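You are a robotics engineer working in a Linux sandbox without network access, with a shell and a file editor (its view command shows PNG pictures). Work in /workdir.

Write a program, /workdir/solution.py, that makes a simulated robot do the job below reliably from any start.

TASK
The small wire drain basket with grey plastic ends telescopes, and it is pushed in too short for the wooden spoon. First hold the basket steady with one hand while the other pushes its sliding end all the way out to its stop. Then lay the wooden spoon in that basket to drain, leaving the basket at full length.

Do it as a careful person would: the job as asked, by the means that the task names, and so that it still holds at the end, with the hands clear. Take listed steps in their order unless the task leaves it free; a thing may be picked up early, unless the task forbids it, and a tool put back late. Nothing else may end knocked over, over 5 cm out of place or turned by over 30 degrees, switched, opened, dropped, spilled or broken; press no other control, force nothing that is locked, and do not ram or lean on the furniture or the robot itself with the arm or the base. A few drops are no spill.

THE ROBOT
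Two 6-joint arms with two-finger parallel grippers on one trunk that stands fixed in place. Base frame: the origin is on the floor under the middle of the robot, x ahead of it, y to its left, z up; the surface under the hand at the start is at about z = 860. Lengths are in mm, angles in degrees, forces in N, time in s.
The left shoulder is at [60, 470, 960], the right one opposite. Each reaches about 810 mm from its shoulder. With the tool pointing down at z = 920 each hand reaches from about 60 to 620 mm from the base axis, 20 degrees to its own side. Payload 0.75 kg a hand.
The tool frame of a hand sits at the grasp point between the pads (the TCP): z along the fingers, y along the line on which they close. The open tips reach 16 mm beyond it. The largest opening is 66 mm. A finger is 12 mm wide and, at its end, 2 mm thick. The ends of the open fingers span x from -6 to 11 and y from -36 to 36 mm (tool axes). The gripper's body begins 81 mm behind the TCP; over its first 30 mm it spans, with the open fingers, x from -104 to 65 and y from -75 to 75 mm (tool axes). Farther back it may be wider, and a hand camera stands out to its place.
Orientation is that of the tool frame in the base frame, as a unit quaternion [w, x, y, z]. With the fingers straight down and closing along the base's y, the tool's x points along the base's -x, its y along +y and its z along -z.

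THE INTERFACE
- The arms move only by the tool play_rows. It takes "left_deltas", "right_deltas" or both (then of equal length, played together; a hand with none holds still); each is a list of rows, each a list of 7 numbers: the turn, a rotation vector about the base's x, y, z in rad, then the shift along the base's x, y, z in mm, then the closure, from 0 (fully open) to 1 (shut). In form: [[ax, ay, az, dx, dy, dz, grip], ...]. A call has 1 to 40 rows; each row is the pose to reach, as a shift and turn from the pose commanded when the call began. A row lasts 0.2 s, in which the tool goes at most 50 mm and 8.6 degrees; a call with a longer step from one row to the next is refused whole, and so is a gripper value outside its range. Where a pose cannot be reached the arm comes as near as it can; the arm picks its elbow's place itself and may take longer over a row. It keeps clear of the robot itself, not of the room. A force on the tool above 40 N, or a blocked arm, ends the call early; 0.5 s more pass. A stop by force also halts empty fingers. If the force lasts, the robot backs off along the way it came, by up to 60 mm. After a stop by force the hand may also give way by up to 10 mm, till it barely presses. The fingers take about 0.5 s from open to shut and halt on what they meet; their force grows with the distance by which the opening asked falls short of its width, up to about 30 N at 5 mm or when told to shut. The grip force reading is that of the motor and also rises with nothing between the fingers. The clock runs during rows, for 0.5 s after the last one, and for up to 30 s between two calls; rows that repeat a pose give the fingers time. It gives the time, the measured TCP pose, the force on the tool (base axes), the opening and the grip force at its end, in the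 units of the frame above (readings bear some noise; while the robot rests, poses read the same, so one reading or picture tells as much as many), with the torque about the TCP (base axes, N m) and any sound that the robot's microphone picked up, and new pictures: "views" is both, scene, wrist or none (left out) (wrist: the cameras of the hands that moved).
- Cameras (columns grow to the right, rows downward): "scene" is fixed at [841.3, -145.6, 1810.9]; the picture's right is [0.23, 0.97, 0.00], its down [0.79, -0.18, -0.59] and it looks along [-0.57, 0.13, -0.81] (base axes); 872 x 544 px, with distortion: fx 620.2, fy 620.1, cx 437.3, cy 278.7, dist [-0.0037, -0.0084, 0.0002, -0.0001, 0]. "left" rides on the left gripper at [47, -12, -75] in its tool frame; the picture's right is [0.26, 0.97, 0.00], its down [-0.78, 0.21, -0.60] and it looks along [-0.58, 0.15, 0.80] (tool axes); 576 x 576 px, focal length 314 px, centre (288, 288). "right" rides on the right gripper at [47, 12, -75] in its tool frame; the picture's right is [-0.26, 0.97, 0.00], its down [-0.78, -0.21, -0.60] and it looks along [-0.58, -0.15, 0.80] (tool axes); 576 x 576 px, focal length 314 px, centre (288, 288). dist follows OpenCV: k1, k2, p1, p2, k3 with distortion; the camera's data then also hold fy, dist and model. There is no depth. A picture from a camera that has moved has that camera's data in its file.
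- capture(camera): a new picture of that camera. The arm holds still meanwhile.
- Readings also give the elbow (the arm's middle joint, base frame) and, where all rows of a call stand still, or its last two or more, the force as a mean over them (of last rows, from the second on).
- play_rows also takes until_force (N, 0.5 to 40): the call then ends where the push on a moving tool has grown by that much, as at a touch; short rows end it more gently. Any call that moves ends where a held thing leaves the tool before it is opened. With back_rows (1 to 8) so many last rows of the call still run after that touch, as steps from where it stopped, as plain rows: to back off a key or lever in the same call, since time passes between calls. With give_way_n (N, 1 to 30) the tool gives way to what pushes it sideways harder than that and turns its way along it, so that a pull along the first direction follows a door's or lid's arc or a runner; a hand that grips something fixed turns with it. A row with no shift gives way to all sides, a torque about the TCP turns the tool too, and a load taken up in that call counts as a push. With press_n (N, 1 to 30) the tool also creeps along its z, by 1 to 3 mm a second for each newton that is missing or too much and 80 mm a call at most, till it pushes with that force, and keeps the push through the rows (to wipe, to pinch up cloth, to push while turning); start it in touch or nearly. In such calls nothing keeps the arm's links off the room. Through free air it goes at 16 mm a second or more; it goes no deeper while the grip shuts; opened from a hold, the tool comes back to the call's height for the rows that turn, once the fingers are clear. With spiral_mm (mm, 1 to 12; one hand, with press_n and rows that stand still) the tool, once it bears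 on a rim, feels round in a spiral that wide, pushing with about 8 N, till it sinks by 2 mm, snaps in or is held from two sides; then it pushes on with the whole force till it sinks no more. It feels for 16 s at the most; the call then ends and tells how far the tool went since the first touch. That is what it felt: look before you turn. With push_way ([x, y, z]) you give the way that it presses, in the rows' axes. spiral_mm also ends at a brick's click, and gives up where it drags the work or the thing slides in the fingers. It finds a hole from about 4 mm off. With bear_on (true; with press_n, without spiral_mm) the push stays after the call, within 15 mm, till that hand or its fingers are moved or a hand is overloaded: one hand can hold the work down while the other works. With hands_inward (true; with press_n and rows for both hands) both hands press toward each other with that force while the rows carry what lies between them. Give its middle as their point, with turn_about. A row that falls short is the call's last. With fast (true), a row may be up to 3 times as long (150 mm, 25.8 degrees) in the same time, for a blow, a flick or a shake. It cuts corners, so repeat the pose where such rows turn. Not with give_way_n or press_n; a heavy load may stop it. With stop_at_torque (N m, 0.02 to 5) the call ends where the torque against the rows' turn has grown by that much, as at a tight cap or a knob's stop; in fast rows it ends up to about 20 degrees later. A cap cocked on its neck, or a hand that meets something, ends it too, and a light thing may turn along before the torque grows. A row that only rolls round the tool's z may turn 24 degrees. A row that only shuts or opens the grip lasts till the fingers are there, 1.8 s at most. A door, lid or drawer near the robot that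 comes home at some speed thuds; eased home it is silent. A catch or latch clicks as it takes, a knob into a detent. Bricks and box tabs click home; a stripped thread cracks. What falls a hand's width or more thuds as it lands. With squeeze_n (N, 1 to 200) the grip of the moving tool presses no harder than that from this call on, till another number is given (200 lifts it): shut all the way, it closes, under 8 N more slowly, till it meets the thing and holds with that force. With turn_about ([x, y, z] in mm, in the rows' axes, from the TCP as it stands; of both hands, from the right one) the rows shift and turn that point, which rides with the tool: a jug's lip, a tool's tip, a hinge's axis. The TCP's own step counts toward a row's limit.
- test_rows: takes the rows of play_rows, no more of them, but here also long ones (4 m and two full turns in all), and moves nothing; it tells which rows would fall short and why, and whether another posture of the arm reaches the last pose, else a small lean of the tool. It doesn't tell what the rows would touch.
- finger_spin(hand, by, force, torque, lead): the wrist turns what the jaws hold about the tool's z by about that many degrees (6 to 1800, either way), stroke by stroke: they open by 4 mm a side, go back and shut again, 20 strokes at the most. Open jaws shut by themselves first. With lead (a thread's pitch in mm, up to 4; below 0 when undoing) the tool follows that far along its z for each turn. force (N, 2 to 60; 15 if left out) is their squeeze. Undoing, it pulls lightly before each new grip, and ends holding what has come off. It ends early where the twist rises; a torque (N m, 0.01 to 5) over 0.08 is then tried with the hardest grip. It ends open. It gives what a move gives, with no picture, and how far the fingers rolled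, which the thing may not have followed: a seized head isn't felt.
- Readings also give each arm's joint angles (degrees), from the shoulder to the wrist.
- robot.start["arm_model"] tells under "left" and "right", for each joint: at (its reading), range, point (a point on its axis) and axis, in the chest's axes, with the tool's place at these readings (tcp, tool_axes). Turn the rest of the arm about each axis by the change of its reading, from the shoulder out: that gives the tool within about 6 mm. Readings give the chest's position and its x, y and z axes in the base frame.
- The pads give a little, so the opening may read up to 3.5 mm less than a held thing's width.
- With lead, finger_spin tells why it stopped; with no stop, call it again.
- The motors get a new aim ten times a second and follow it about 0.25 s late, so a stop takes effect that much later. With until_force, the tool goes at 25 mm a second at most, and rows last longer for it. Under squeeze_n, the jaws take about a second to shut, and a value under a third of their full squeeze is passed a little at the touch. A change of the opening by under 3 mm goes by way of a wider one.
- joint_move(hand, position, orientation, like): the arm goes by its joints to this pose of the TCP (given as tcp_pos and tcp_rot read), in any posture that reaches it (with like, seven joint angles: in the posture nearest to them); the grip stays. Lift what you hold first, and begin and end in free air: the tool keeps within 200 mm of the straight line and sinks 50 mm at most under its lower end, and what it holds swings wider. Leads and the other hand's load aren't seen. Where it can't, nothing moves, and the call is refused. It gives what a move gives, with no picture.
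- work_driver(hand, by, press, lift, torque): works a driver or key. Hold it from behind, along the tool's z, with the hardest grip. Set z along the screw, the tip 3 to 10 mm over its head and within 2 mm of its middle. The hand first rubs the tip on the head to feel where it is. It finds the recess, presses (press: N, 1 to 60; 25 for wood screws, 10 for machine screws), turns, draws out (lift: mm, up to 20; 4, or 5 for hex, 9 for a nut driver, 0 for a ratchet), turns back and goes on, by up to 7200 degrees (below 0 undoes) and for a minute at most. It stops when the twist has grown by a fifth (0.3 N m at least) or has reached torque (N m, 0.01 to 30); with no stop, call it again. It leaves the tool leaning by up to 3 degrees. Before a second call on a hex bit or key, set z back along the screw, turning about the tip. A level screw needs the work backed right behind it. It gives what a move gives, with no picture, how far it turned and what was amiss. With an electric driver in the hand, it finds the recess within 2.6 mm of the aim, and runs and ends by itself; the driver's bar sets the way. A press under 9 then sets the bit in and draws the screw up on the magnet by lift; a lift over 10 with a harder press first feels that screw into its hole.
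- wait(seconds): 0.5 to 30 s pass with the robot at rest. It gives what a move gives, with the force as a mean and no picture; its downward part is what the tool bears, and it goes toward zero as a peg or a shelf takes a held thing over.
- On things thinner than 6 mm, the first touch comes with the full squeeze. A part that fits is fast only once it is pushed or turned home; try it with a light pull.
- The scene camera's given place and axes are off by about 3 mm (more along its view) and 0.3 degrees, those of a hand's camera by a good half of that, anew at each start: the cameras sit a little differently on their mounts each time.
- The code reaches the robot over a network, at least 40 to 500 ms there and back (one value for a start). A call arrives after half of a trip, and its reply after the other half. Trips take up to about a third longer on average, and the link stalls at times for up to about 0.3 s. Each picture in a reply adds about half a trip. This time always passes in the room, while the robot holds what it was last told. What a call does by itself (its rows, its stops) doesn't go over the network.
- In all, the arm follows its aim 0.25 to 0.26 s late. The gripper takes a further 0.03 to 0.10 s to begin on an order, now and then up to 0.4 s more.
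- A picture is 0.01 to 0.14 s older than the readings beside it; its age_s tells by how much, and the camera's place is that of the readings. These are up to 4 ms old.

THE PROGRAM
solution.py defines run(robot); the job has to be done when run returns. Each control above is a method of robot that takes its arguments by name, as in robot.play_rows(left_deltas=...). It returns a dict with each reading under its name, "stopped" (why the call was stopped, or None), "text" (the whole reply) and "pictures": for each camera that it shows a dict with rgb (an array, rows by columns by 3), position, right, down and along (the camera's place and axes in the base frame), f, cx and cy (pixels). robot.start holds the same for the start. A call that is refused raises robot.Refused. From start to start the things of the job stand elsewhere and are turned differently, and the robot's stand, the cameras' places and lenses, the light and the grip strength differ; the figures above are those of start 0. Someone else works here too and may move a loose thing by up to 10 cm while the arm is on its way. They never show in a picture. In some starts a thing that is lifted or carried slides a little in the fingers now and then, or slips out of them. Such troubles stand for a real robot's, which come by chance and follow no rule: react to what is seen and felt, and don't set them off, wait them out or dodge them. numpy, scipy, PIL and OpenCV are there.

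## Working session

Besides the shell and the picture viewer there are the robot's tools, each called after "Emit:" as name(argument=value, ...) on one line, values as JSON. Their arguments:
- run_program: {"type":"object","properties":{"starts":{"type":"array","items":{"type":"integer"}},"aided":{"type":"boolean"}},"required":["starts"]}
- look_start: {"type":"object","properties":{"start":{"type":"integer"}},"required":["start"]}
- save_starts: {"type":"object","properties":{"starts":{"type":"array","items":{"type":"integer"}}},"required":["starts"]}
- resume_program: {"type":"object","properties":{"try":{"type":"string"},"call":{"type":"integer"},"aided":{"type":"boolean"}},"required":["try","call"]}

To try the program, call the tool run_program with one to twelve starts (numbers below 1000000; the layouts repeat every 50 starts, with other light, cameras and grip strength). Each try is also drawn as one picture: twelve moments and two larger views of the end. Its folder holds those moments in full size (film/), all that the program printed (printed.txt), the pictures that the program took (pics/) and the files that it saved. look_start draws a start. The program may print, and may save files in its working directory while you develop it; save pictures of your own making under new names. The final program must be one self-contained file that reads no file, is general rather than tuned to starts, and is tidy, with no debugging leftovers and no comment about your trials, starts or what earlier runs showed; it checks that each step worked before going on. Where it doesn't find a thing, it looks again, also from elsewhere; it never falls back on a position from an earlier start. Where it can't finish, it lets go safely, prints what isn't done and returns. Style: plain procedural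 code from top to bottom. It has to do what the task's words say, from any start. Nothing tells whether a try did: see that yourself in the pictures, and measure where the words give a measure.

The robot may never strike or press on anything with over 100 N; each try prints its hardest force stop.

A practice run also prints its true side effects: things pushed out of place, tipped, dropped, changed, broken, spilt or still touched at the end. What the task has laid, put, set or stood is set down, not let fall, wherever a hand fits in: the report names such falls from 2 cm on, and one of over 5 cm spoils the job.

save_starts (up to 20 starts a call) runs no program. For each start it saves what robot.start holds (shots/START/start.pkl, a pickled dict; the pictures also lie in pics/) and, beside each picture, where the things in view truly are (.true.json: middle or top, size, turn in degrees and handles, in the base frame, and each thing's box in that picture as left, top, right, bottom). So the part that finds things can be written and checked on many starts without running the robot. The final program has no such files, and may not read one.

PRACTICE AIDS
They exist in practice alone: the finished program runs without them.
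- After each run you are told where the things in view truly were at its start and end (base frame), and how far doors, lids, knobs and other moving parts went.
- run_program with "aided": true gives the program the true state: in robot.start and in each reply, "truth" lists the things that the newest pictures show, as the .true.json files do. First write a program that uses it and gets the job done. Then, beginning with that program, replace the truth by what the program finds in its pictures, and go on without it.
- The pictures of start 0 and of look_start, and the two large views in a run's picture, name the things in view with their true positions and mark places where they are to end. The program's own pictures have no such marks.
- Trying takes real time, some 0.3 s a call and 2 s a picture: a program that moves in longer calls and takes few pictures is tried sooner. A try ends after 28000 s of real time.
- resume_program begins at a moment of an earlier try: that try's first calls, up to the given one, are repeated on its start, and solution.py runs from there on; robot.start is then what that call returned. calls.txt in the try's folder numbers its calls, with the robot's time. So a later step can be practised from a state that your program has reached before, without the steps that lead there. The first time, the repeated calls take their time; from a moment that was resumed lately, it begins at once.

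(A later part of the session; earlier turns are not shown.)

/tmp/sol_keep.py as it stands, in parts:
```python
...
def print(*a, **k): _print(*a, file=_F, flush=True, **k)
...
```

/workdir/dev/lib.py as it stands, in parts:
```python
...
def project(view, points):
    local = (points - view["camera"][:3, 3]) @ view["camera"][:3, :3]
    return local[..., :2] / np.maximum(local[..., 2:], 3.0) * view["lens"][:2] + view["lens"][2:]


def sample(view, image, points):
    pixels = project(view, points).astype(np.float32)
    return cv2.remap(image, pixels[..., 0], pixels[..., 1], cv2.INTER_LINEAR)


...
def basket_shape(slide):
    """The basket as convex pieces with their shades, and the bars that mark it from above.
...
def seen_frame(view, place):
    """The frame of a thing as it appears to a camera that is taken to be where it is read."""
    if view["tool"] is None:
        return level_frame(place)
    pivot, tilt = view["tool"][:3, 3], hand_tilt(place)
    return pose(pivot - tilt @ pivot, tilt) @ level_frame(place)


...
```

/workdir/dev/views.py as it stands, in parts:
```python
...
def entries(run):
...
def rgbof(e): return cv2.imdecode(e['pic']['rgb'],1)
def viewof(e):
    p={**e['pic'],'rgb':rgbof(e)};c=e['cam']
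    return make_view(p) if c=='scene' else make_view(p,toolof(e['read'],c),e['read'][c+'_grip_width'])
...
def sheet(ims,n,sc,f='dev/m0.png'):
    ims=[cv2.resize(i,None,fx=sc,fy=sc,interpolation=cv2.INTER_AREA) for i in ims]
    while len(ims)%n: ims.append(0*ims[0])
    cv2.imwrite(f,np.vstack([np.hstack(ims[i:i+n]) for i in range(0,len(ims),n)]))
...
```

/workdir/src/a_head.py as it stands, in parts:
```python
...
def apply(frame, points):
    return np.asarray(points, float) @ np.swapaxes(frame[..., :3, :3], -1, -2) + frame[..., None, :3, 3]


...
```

Emit:
run_program(starts=[19,24,27,4,32,8,29,38], aided=true)

```text
start 19: the program ran to its end; ended at 11 s after 4 calls; force stops 0; side effects: none; picture: runs/013_start19/film.png
truly, at the start (base frame, mm): drain basket middle [411.0, 96.0, 900.0], turned -32.0 degrees; drain basket sliding end middle [495.0, 43.0, 894.0], slid to -0.0 (shut 0.0, open 110.0); wooden spoon middle [285.0, -213.0, 869.0], turned -44.0 degrees; drain basket top [447.0, 73.0, 871.0], turned -32.0 degrees; toaster browning dial middle [601.0, -160.0, 898.0], turned to 100.0 degrees (shut 0.0, open 250.0); toaster cancel button middle [605.0, -100.0, 898.0], slid to -0.0 (shut 0.0, open 2.0); toaster lever middle [711.0, -130.0, 986.0], slid to -0.0 (shut 0.0, open 76.0)
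truly, at the end (base frame, mm): drain basket middle [411.0, 96.0, 900.0], turned -32.0 degrees; drain basket sliding end middle [495.0, 43.0, 894.0], slid to -0.0 (shut 0.0, open 110.0); wooden spoon middle [285.0, -213.0, 869.0], turned -44.0 degrees; drain basket top [447.0, 73.0, 871.0], turned -32.0 degrees; toaster lever middle [711.0, -130.0, 986.0], slid to -0.0 (shut 0.0, open 76.0); toaster cancel button middle [605.0, -100.0, 898.0], slid to -0.0 (shut 0.0, open 2.0); rice jar lid middle [735.0, 25.0, 1002.0], turned 180.0 degrees; toaster browning dial middle [601.0, -160.0, 898.0], turned to 100.0 degrees (shut 0.0, open 250.0); toaster middle [742.0, -130.0, 955.0], turned -90.0 degrees; rice jar middle [735.0, 25.0, 925.0], turned -90.0 degrees; mug middle [710.0, -275.0, 907.0], turned 0.0 degrees; teapot lid middle [869.0, 96.0, 989.0], turned -105.0 degrees; teapot middle [870.0, 100.0, 919.0], turned -105.0 degrees; mug middle [732.0, -420.0, 931.0], turned -90.0 degrees
truly, parts that move: drain basket sliding end slides from 0 (shut) to 110 (open) mm: -0 at the start, -0 to -0 on the way, -0 at the end; toaster browning dial turns from 0 (shut) to 250 (open) degrees: 100 at the start, 100 to 100 on the way, 100 at the end; toaster cancel button slides from 0 (shut) to 2 (open) mm: -0 at the start, -0 to -0 on the way, -0 at the end; toaster lever slides from 0 (shut) to 76 (open) mm: -0 at the start, -0 to -0 on the way, -0 at the end

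start 24: the program ran to its end; ended at 11 s after 4 calls; force stops 0; side effects: none; picture: runs/013_start24/film.png
truly, at the start (base frame, mm): drain basket middle [378.0, 223.0, 900.0], turned -28.0 degrees; drain basket sliding end middle [466.0, 177.0, 894.0], slid to -0.0 (shut 0.0, open 110.0); wooden spoon middle [274.0, -185.0, 869.0], turned -75.0 degrees; drain basket top [415.0, 203.0, 871.0], turned -28.0 degrees; toaster browning dial middle [602.0, -10.0, 898.0], turned to 100.0 degrees (shut 0.0, open 250.0); toaster cancel button middle [605.0, 50.0, 898.0], slid to -0.0 (shut 0.0, open 2.0); toaster lever middle [711.0, 20.0, 986.0], slid to -0.0 (shut 0.0, open 76.0)
truly, at the end (base frame, mm): drain basket middle [378.0, 223.0, 900.0], turned -28.0 degrees; drain basket sliding end middle [466.0, 177.0, 894.0], slid to -0.0 (shut 0.0, open 110.0); wooden spoon middle [274.0, -185.0, 869.0], turned -75.0 degrees; drain basket top [415.0, 203.0, 871.0], turned -28.0 degrees; rice jar lid middle [735.0, 175.0, 1002.0], turned 180.0 degrees; toaster lever middle [711.0, 20.0, 986.0], slid to -0.0 (shut 0.0, open 76.0); toaster cancel button middle [605.0, 50.0, 898.0], slid to -0.0 (shut 0.0, open 2.0); toaster browning dial middle [602.0, -10.0, 898.0], turned to 100.0 degrees (shut 0.0, open 250.0); toaster middle [742.0, 20.0, 955.0], turned -90.0 degrees; rice jar middle [735.0, 175.0, 925.0], turned -90.0 degrees; mug middle [710.0, -125.0, 907.0], turned 0.0 degrees; teapot middle [870.0, 250.0, 919.0], turned -105.0 degrees
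truly, parts that move: drain basket sliding end slides from 0 (shut) to 110 (open) mm: -0 at the start, -0 to -0 on the way, -0 at the end; toaster browning dial turns from 0 (shut) to 250 (open) degrees: 100 at the start, 100 to 100 on the way, 100 at the end; toaster cancel button slides from 0 (shut) to 2 (open) mm: -0 at the start, -0 to -0 on the way, -0 at the end; toaster lever slides from 0 (shut) to 76 (open) mm: -0 at the start, -0 to -0 on the way, -0 at the end

start 27: the program ran to its end; ended at 12 s after 4 calls; force stops 0; side effects: none; picture: runs/013_start27/film.png
truly, at the start (base frame, mm): drain basket middle [453.0, 118.0, 900.0], turned 8.0 degrees; drain basket sliding end middle [551.0, 133.0, 894.0], slid to -0.0 (shut 0.0, open 110.0); wooden spoon middle [297.0, -238.0, 869.0], turned -83.0 degrees; drain basket top [495.0, 125.0, 871.0], turned 8.0 degrees; toaster browning dial middle [602.0, -110.0, 898.0], turned to 100.0 degrees (shut 0.0, open 250.0); toaster cancel button middle [605.0, -50.0, 898.0], slid to -0.0 (shut 0.0, open 2.0); slice of bread middle [580.0, 416.0, 873.0]; bread plate middle [580.0, 415.0, 870.0], turned 180.0 degrees
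truly, at the end (base frame, mm): drain basket middle [453.0, 118.0, 900.0], turned 8.0 degrees; drain basket sliding end middle [551.0, 133.0, 894.0], slid to -0.0 (shut 0.0, open 110.0); wooden spoon middle [297.0, -238.0, 869.0], turned -83.0 degrees; rice jar lid middle [735.0, 75.0, 1002.0], turned 180.0 degrees; rice jar middle [735.0, 75.0, 925.0], turned -90.0 degrees; teapot lid middle [869.0, 147.0, 989.0], turned -105.0 degrees; toaster lever middle [711.0, -80.0, 986.0], slid to -0.0 (shut 0.0, open 76.0); cereal bowl middle [800.0, 350.0, 894.0], turned -180.0 degrees; teapot middle [870.0, 150.0, 919.0], turned -105.0 degrees; slice of bread middle [580.0, 416.0, 873.0]; bread plate middle [580.0, 415.0, 870.0], turned 180.0 degrees; toaster cancel button middle [605.0, -50.0, 898.0], slid to -0.0 (shut 0.0, open 2.0); toaster middle [742.0, -80.0, 955.0], turned -90.0 degrees; sugar bowl lid middle [925.0, 330.0, 936.0], turned 180.0 degrees; toaster browning dial middle [602.0, -110.0, 898.0], turned to 100.0 degrees (shut 0.0, open 250.0); sugar bowl middle [925.0, 330.0, 892.0], turned 180.0 degrees
truly, parts that move: drain basket sliding end slides from 0 (shut) to 110 (open) mm: -0 at the start, -0 to -0 on the way, -0 at the end; toaster browning dial turns from 0 (shut) to 250 (open) degrees: 100 at the start, 100 to 100 on the way, 100 at the end; toaster cancel button slides from 0 (shut) to 2 (open) mm: -0 at the start, -0 to -0 on the way, -0 at the end; toaster lever slides from 0 (shut) to 76 (open) mm: -0 at the start, -0 to -0 on the way, -0 at the end

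start 4: the program ran to its end; ended at 10 s after 4 calls; force stops 0; side effects: none; picture: runs/013_start4/film.png
truly, at the start (base frame, mm): drain basket middle [465.0, 144.0, 900.0], turned -79.0 degrees; drain basket sliding end middle [484.0, 47.0, 894.0], slid to -0.0 (shut 0.0, open 110.0); wooden spoon middle [276.0, -114.0, 869.0], turned -90.0 degrees; drain basket top [473.0, 103.0, 871.0], turned -79.0 degrees; toaster browning dial middle [602.0, -60.0, 898.0], turned to 100.0 degrees (shut 0.0, open 250.0); toaster cancel button middle [605.0, 0.0, 898.0], slid to -0.0 (shut 0.0, open 2.0)
truly, at the end (base frame, mm): drain basket middle [465.0, 144.0, 900.0], turned -79.0 degrees; drain basket sliding end middle [484.0, 47.0, 894.0], slid to -0.0 (shut 0.0, open 110.0); wooden spoon middle [276.0, -114.0, 869.0], turned -90.0 degrees; drain basket top [473.0, 103.0, 871.0], turned -79.0 degrees; toaster browning dial middle [602.0, -60.0, 898.0], turned to 100.0 degrees (shut 0.0, open 250.0); toaster lever middle [711.0, -30.0, 986.0], slid to -0.0 (shut 0.0, open 76.0); toaster cancel button middle [605.0, 0.0, 898.0], slid to -0.0 (shut 0.0, open 2.0); mug middle [710.0, -175.0, 907.0], turned 0.0 degrees; toaster middle [742.0, -30.0, 955.0], turned -90.0 degrees; rice jar lid middle [735.0, 125.0, 1002.0], turned 180.0 degrees; mug middle [732.0, -320.0, 931.0], turned -90.0 degrees; small plate middle [547.0, -400.0, 876.0], turned -160.0 degrees; small plate middle [548.0, -400.0, 870.0], turned 180.0 degrees; rice jar middle [735.0, 125.0, 925.0], turned -90.0 degrees; tea drawer middle [427.0, -20.0, 691.0], slid to 0.0 (shut 0.0, open 420.0); tumbler middle [732.0, -425.0, 930.0], turned 180.0 degrees
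truly, parts that move: drain basket sliding end slides from 0 (shut) to 110 (open) mm: -0 at the start, -0 to -0 on the way, -0 at the end; toaster browning dial turns from 0 (shut) to 250 (open) degrees: 100 at the start, 100 to 100 on the way, 100 at the end; toaster cancel button slides from 0 (shut) to 2 (open) mm: -0 at the start, -0 to -0 on the way, -0 at the end; toaster lever slides from 0 (shut) to 76 (open) mm: -0 at the start, -0 to -0 on the way, -0 at the end; tea drawer slides from 0 (shut) to 420 (open) mm: 0 at the start, 0 to 0 on the way, 0 at the end

start 32: the program ran to its end; ended at 9 s after 4 calls; force stops 0; side effects: none; picture: runs/013_start32/film.png
truly, at the start (base frame, mm): drain basket middle [396.0, 188.0, 900.0], turned 31.0 degrees; drain basket sliding end middle [481.0, 239.0, 894.0], slid to -0.0 (shut 0.0, open 110.0); wooden spoon middle [300.0, -107.0, 869.0], turned -87.0 degrees; drain basket top [432.0, 210.0, 871.0], turned 31.0 degrees; small plate middle [547.0, -400.0, 876.0], turned -160.0 degrees; small plate middle [548.0, -400.0, 870.0], turned 180.0 degrees; slice of bread middle [580.0, 466.0, 873.0]; bread plate middle [580.0, 465.0, 870.0], turned 180.0 degrees
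truly, at the end (base frame, mm): drain basket middle [396.0, 188.0, 900.0], turned 31.0 degrees; drain basket sliding end middle [481.0, 239.0, 894.0], slid to -0.0 (shut 0.0, open 110.0); wooden spoon middle [300.0, -107.0, 869.0], turned -87.0 degrees; drain basket top [432.0, 210.0, 871.0], turned 31.0 degrees; rice jar lid middle [735.0, 125.0, 1002.0], turned 180.0 degrees; slice of bread middle [580.0, 466.0, 873.0]; bread plate middle [580.0, 465.0, 870.0], turned 180.0 degrees; cereal bowl middle [800.0, 400.0, 894.0], turned -180.0 degrees; rice jar middle [735.0, 125.0, 925.0], turned -90.0 degrees; teapot lid middle [869.0, 197.0, 989.0], turned -105.0 degrees; teapot middle [870.0, 200.0, 919.0], turned -105.0 degrees; small plate middle [547.0, -400.0, 876.0], turned -160.0 degrees; small plate middle [548.0, -400.0, 870.0], turned 180.0 degrees; sugar bowl lid middle [925.0, 380.0, 936.0], turned 180.0 degrees; toaster cancel button middle [605.0, 0.0, 898.0], slid to -0.0 (shut 0.0, open 2.0); toaster lever middle [711.0, -30.0, 986.0], slid to -0.0 (shut 0.0, open 76.0)
truly, parts that move: drain basket sliding end slides from 0 (shut) to 110 (open) mm: -0 at the start, -0 to -0 on the way, -0 at the end; toaster cancel button slides from 0 (shut) to 2 (open) mm: -0 at the start, -0 to -0 on the way, -0 at the end; toaster lever slides from 0 (shut) to 76 (open) mm: -0 at the start, -0 to -0 on the way, -0 at the end

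start 8: the program ran to its end; ended at 8 s after 4 calls; force stops 0; side effects: none; picture: runs/013_start8/film.png
truly, at the start (base frame, mm): drain basket middle [491.0, 225.0, 900.0], turned 13.0 degrees; drain basket sliding end middle [587.0, 247.0, 894.0], slid to -0.0 (shut 0.0, open 110.0); wooden spoon middle [296.0, -61.0, 869.0], turned -99.0 degrees; drain basket top [532.0, 234.0, 871.0], turned 13.0 degrees; small plate middle [597.0, -350.0, 876.0], turned -160.0 degrees; small plate middle [598.0, -350.0, 870.0], turned 180.0 degrees
truly, at the end (base frame, mm): drain basket middle [491.0, 225.0, 900.0], turned 13.0 degrees; drain basket sliding end middle [587.0, 247.0, 894.0], slid to -0.0 (shut 0.0, open 110.0); wooden spoon middle [296.0, -61.0, 869.0], turned -99.0 degrees; drain basket top [532.0, 234.0, 871.0], turned 13.0 degrees; rice jar lid middle [785.0, 175.0, 1002.0], turned 180.0 degrees; rice jar middle [785.0, 175.0, 925.0], turned -90.0 degrees; teapot lid middle [919.0, 247.0, 989.0], turned -105.0 degrees; toaster lever middle [761.0, 20.0, 986.0], slid to -0.0 (shut 0.0, open 76.0); toaster middle [792.0, 20.0, 955.0], turned -90.0 degrees; teapot middle [920.0, 250.0, 919.0], turned -105.0 degrees; slice of bread middle [630.0, 516.0, 873.0]; bread plate middle [630.0, 515.0, 870.0], turned 180.0 degrees; cereal bowl middle [850.0, 450.0, 894.0], turned -180.0 degrees; toaster browning dial middle [652.0, -10.0, 898.0], turned to 100.0 degrees (shut 0.0, open 250.0); sugar bowl lid middle [975.0, 430.0, 936.0], turned 180.0 degrees; small plate middle [597.0, -350.0, 876.0], turned -160.0 degrees
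truly, parts that move: drain basket sliding end slides from 0 (shut) to 110 (open) mm: -0 at the start, -0 to -0 on the way, -0 at the end; toaster lever slides from 0 (shut) to 76 (open) mm: -0 at the start, -0 to -0 on the way, -0 at the end; toaster browning dial turns from 0 (shut) to 250 (open) degrees: 100 at the start, 100 to 100 on the way, 100 at the end

start 29: the program ran to its end; ended at 10 s after 4 calls; force stops 0; side effects: none; picture: runs/013_start29/film.png
truly, at the start (base frame, mm): drain basket middle [494.0, 147.0, 900.0], turned 20.0 degrees; drain basket sliding end middle [587.0, 181.0, 894.0], slid to -0.0 (shut 0.0, open 110.0); wooden spoon middle [339.0, -198.0, 869.0], turned -61.0 degrees; drain basket top [534.0, 162.0, 871.0], turned 20.0 degrees; small plate middle [597.0, -400.0, 876.0], turned -160.0 degrees; small plate middle [598.0, -400.0, 870.0], turned 180.0 degrees
truly, at the end (base frame, mm): drain basket middle [494.0, 147.0, 900.0], turned 20.0 degrees; drain basket sliding end middle [587.0, 181.0, 894.0], slid to -0.0 (shut 0.0, open 110.0); wooden spoon middle [339.0, -198.0, 869.0], turned -61.0 degrees; drain basket top [534.0, 162.0, 871.0], turned 20.0 degrees; rice jar lid middle [785.0, 125.0, 1002.0], turned 180.0 degrees; rice jar middle [785.0, 125.0, 925.0], turned -90.0 degrees; teapot lid middle [919.0, 197.0, 989.0], turned -105.0 degrees; slice of bread middle [630.0, 466.0, 873.0]; bread plate middle [630.0, 465.0, 870.0], turned 180.0 degrees; cereal bowl middle [850.0, 400.0, 894.0], turned -180.0 degrees; toaster lever middle [761.0, -30.0, 986.0], slid to -0.0 (shut 0.0, open 76.0); teapot middle [920.0, 200.0, 919.0], turned -105.0 degrees; toaster middle [792.0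, -30.0, 955.0], turned -90.0 degrees; sugar bowl lid middle [975.0, 380.0, 936.0], turned 180.0 degrees; small plate middle [597.0, -400.0, 876.0], turned -160.0 degrees; sugar bowl middle [975.0, 380.0, 892.0], turned 180.0 degrees
truly, parts that move: drain basket sliding end slides from 0 (shut) to 110 (open) mm: -0 at the start, -0 to -0 on the way, -0 at the end; toaster lever slides from 0 (shut) to 76 (open) mm: -0 at the start, -0 to -0 on the way, -0 at the end

start 38: the program ran to its end; ended at 13 s after 4 calls; force stops 0; side effects: none; picture: runs/013_start38/film.png
truly, at the start (base frame, mm): drain basket middle [508.0, -103.0, 900.0], turned 70.0 degrees; drain basket sliding end middle [542.0, -10.0, 894.0], slid to -0.0 (shut 0.0, open 110.0); wooden spoon middle [326.0, -164.0, 869.0], turned -90.0 degrees; drain basket top [523.0, -64.0, 871.0], turned 70.0 degrees; toaster browning dial middle [651.0, -110.0, 898.0], turned to 100.0 degrees (shut 0.0, open 250.0); toaster cancel button middle [655.0, -50.0, 898.0], slid to -0.0 (shut 0.0, open 2.0)
truly, at the end (base frame, mm): drain basket middle [508.0, -103.0, 900.0], turned 70.0 degrees; drain basket sliding end middle [542.0, -10.0, 894.0], slid to -0.0 (shut 0.0, open 110.0); wooden spoon middle [326.0, -164.0, 869.0], turned -90.0 degrees; drain basket top [523.0, -64.0, 871.0], turned 70.0 degrees; rice jar lid middle [785.0, 75.0, 1002.0], turned 180.0 degrees; rice jar middle [785.0, 75.0, 925.0], turned -90.0 degrees; toaster cancel button middle [655.0, -50.0, 898.0], slid to -0.0 (shut 0.0, open 2.0); toaster lever middle [761.0, -80.0, 986.0], slid to -0.0 (shut 0.0, open 76.0); toaster browning dial middle [651.0, -110.0, 898.0], turned to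 100.0 degrees (shut 0.0, open 250.0); toaster middle [792.0, -80.0, 955.0], turned -90.0 degrees; slice of bread middle [630.0, 416.0, 873.0]; teapot lid middle [919.0, 146.0, 989.0], turned -105.0 degrees; bread plate middle [630.0, 415.0, 870.0], turned 180.0 degrees; teapot middle [920.0, 150.0, 919.0], turned -105.0 degrees; cereal bowl middle [850.0, 350.0, 894.0], turned 180.0 degrees
truly, parts that move: drain basket sliding end slides from 0 (shut) to 110 (open) mm: -0 at the start, -0 to -0 on the way, -0 at the end; toaster browning dial turns from 0 (shut) to 250 (open) degrees: 100 at the start, 100 to 100 on the way, 100 at the end; toaster cancel button slides from 0 (shut) to 2 (open) mm: -0 at the start, -0 to -0 on the way, -0 at the end; toaster lever slides from 0 (shut) to 76 (open) mm: -0 at the start, -0 to -0 on the way, -0 at the end
```

```bash
cd /workdir; cat > dev/t_obs.py <<'E'
import sys; sys.path.insert(0,'dev')
from views import *
ims=[];ims2=[]
for i in (19,24,27,4,32,8,29,38):
    e=entries(f'runs/013_start{i}')[-1];V=viewof(e);pl=e['place'];F=seen_frame(V,pl)
    print(i,round(e['match'],2),pl.round(1))
    im=rgbof(e)[...,::-1].copy()
    for z,u,c in ((0,285,(0,0,255)),(81,306,(0,200,0))):
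        P=project(V,apply(F,[[171,-94,z],[u,-94,z],[u,94,z],[171,94,z]]))*2+0.5;cv2.polylines(im,[P.astype(np.int32)],False,c,1)
    ims.append(im)
sheet(ims,4,0.6)
E
python3 dev/t_obs.py
```

```text
19 0.94 [413.5  94.  -33.    0.5  -7.4   2.5   1.4]
24 0.91 [410.6 244.5 -29.7   0.1 -29.9  -5.    9. ]
27 0.87 [453.8 130.    7.2  -0.1  -7.3  -0.1  -1.3]
4 0.94 [458.9 142.8 -78.2  -0.2  -3.1   0.3  -1.7]
32 0.92 [403.5 188.2  30.6   0.2  -6.8  -2.2   1.4]
8 0.91 [492.8 220.   13.6   0.2  -7.5   1.1   1.2]
29 0.94 [485.5 169.5  16.7   0.1  -9.1  -0.2  -3.1]
38 0.91 [ 522.4 -106.7   73.4   -0.3    0.9   -4.2    0.3]
```

View /workdir/dev/m0.png

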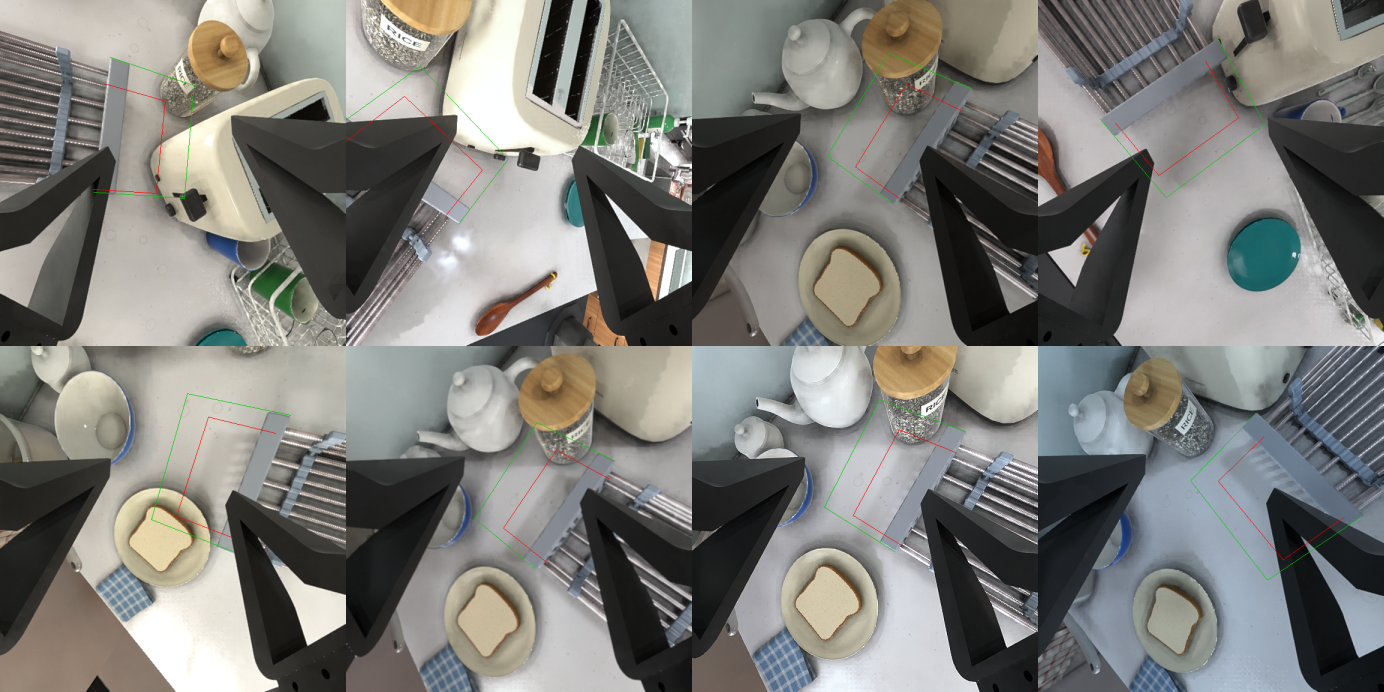

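```bash
cd /workdir; cat > dev/t_obs.py <<'E'
import sys; sys.path.insert(0,'dev')
from views import *
ims=[];ims2=[]
for i in (19,24,27,4,32,8,29,38):
    e=entries(f'runs/013_start{i}')[-1];V=viewof(e);pl=e['place'];F=seen_frame(V,pl)
    rgb=cv2.GaussianBlur(cv2.resize(rgbof(e).astype(np.float32),None,fx=.5,fy=.5,interpolation=cv2.INTER_AREA),(0,0),0.6);log=np.log(rgb+8)
    u,v=np.meshgrid(np.arange(60,420,2.),np.arange(-230,230,2.),indexing='ij');P=apply(F,np.stack([u,v,0*u],-1))
    us=V['wood'][1].copy()
    hull=cv2.convexHull(project(V,apply(F,basket_shape(pl[3])['pieces'].reshape(-1,3))).astype(np.int32));cv2.fillConvexPoly(us,hull,0)
    us=cv2.erode(us,np.ones((5,5),np.uint8));U=sample(V,us,P)>0.99
    L=sample(V,log,P);g=L[...,1];blue=L[...,2]-L[...,0];red=L[...,0]-L[...,1]
    sm=cv2.GaussianBlur(g,(0,0),1);near=U&(u<330)&(abs(v)<140)
    blue=cv2.GaussianBlur(blue,(0,0),1.5);blue-=np.median(blue[near]);red=cv2.GaussianBlur(red,(0,0),1.5);red-=np.median(red[near])
    bh=cv2.morphologyEx(np.where(U,g,-1).astype(np.float32),cv2.MORPH_BLACKHAT,cv2.getStructuringElement(cv2.MORPH_ELLIPSE,(11,11)))
    bh=cv2.morphologyEx(g,cv2.MORPH_BLACKHAT,cv2.getStructuringElement(cv2.MORPH_ELLIPSE,(11,11)))
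    im=np.clip(np.dstack([blue/0.15,bh/0.3,-blue/0.15]),0,1)*255;im=im.astype(np.uint8);im[~U]=70
    a=sample(V,rgb,P)[...,::-1].astype(np.uint8).copy()
    for m in (im,a): cv2.rectangle(m,((230-94)//2,0),((230+94)//2,(306-60)//2),(255,255,255),1)
    ims.append(np.vstack([a,im]))
sheet(ims,4,1.4)
E
python3 dev/t_obs.py
```

```text
(no output)
```

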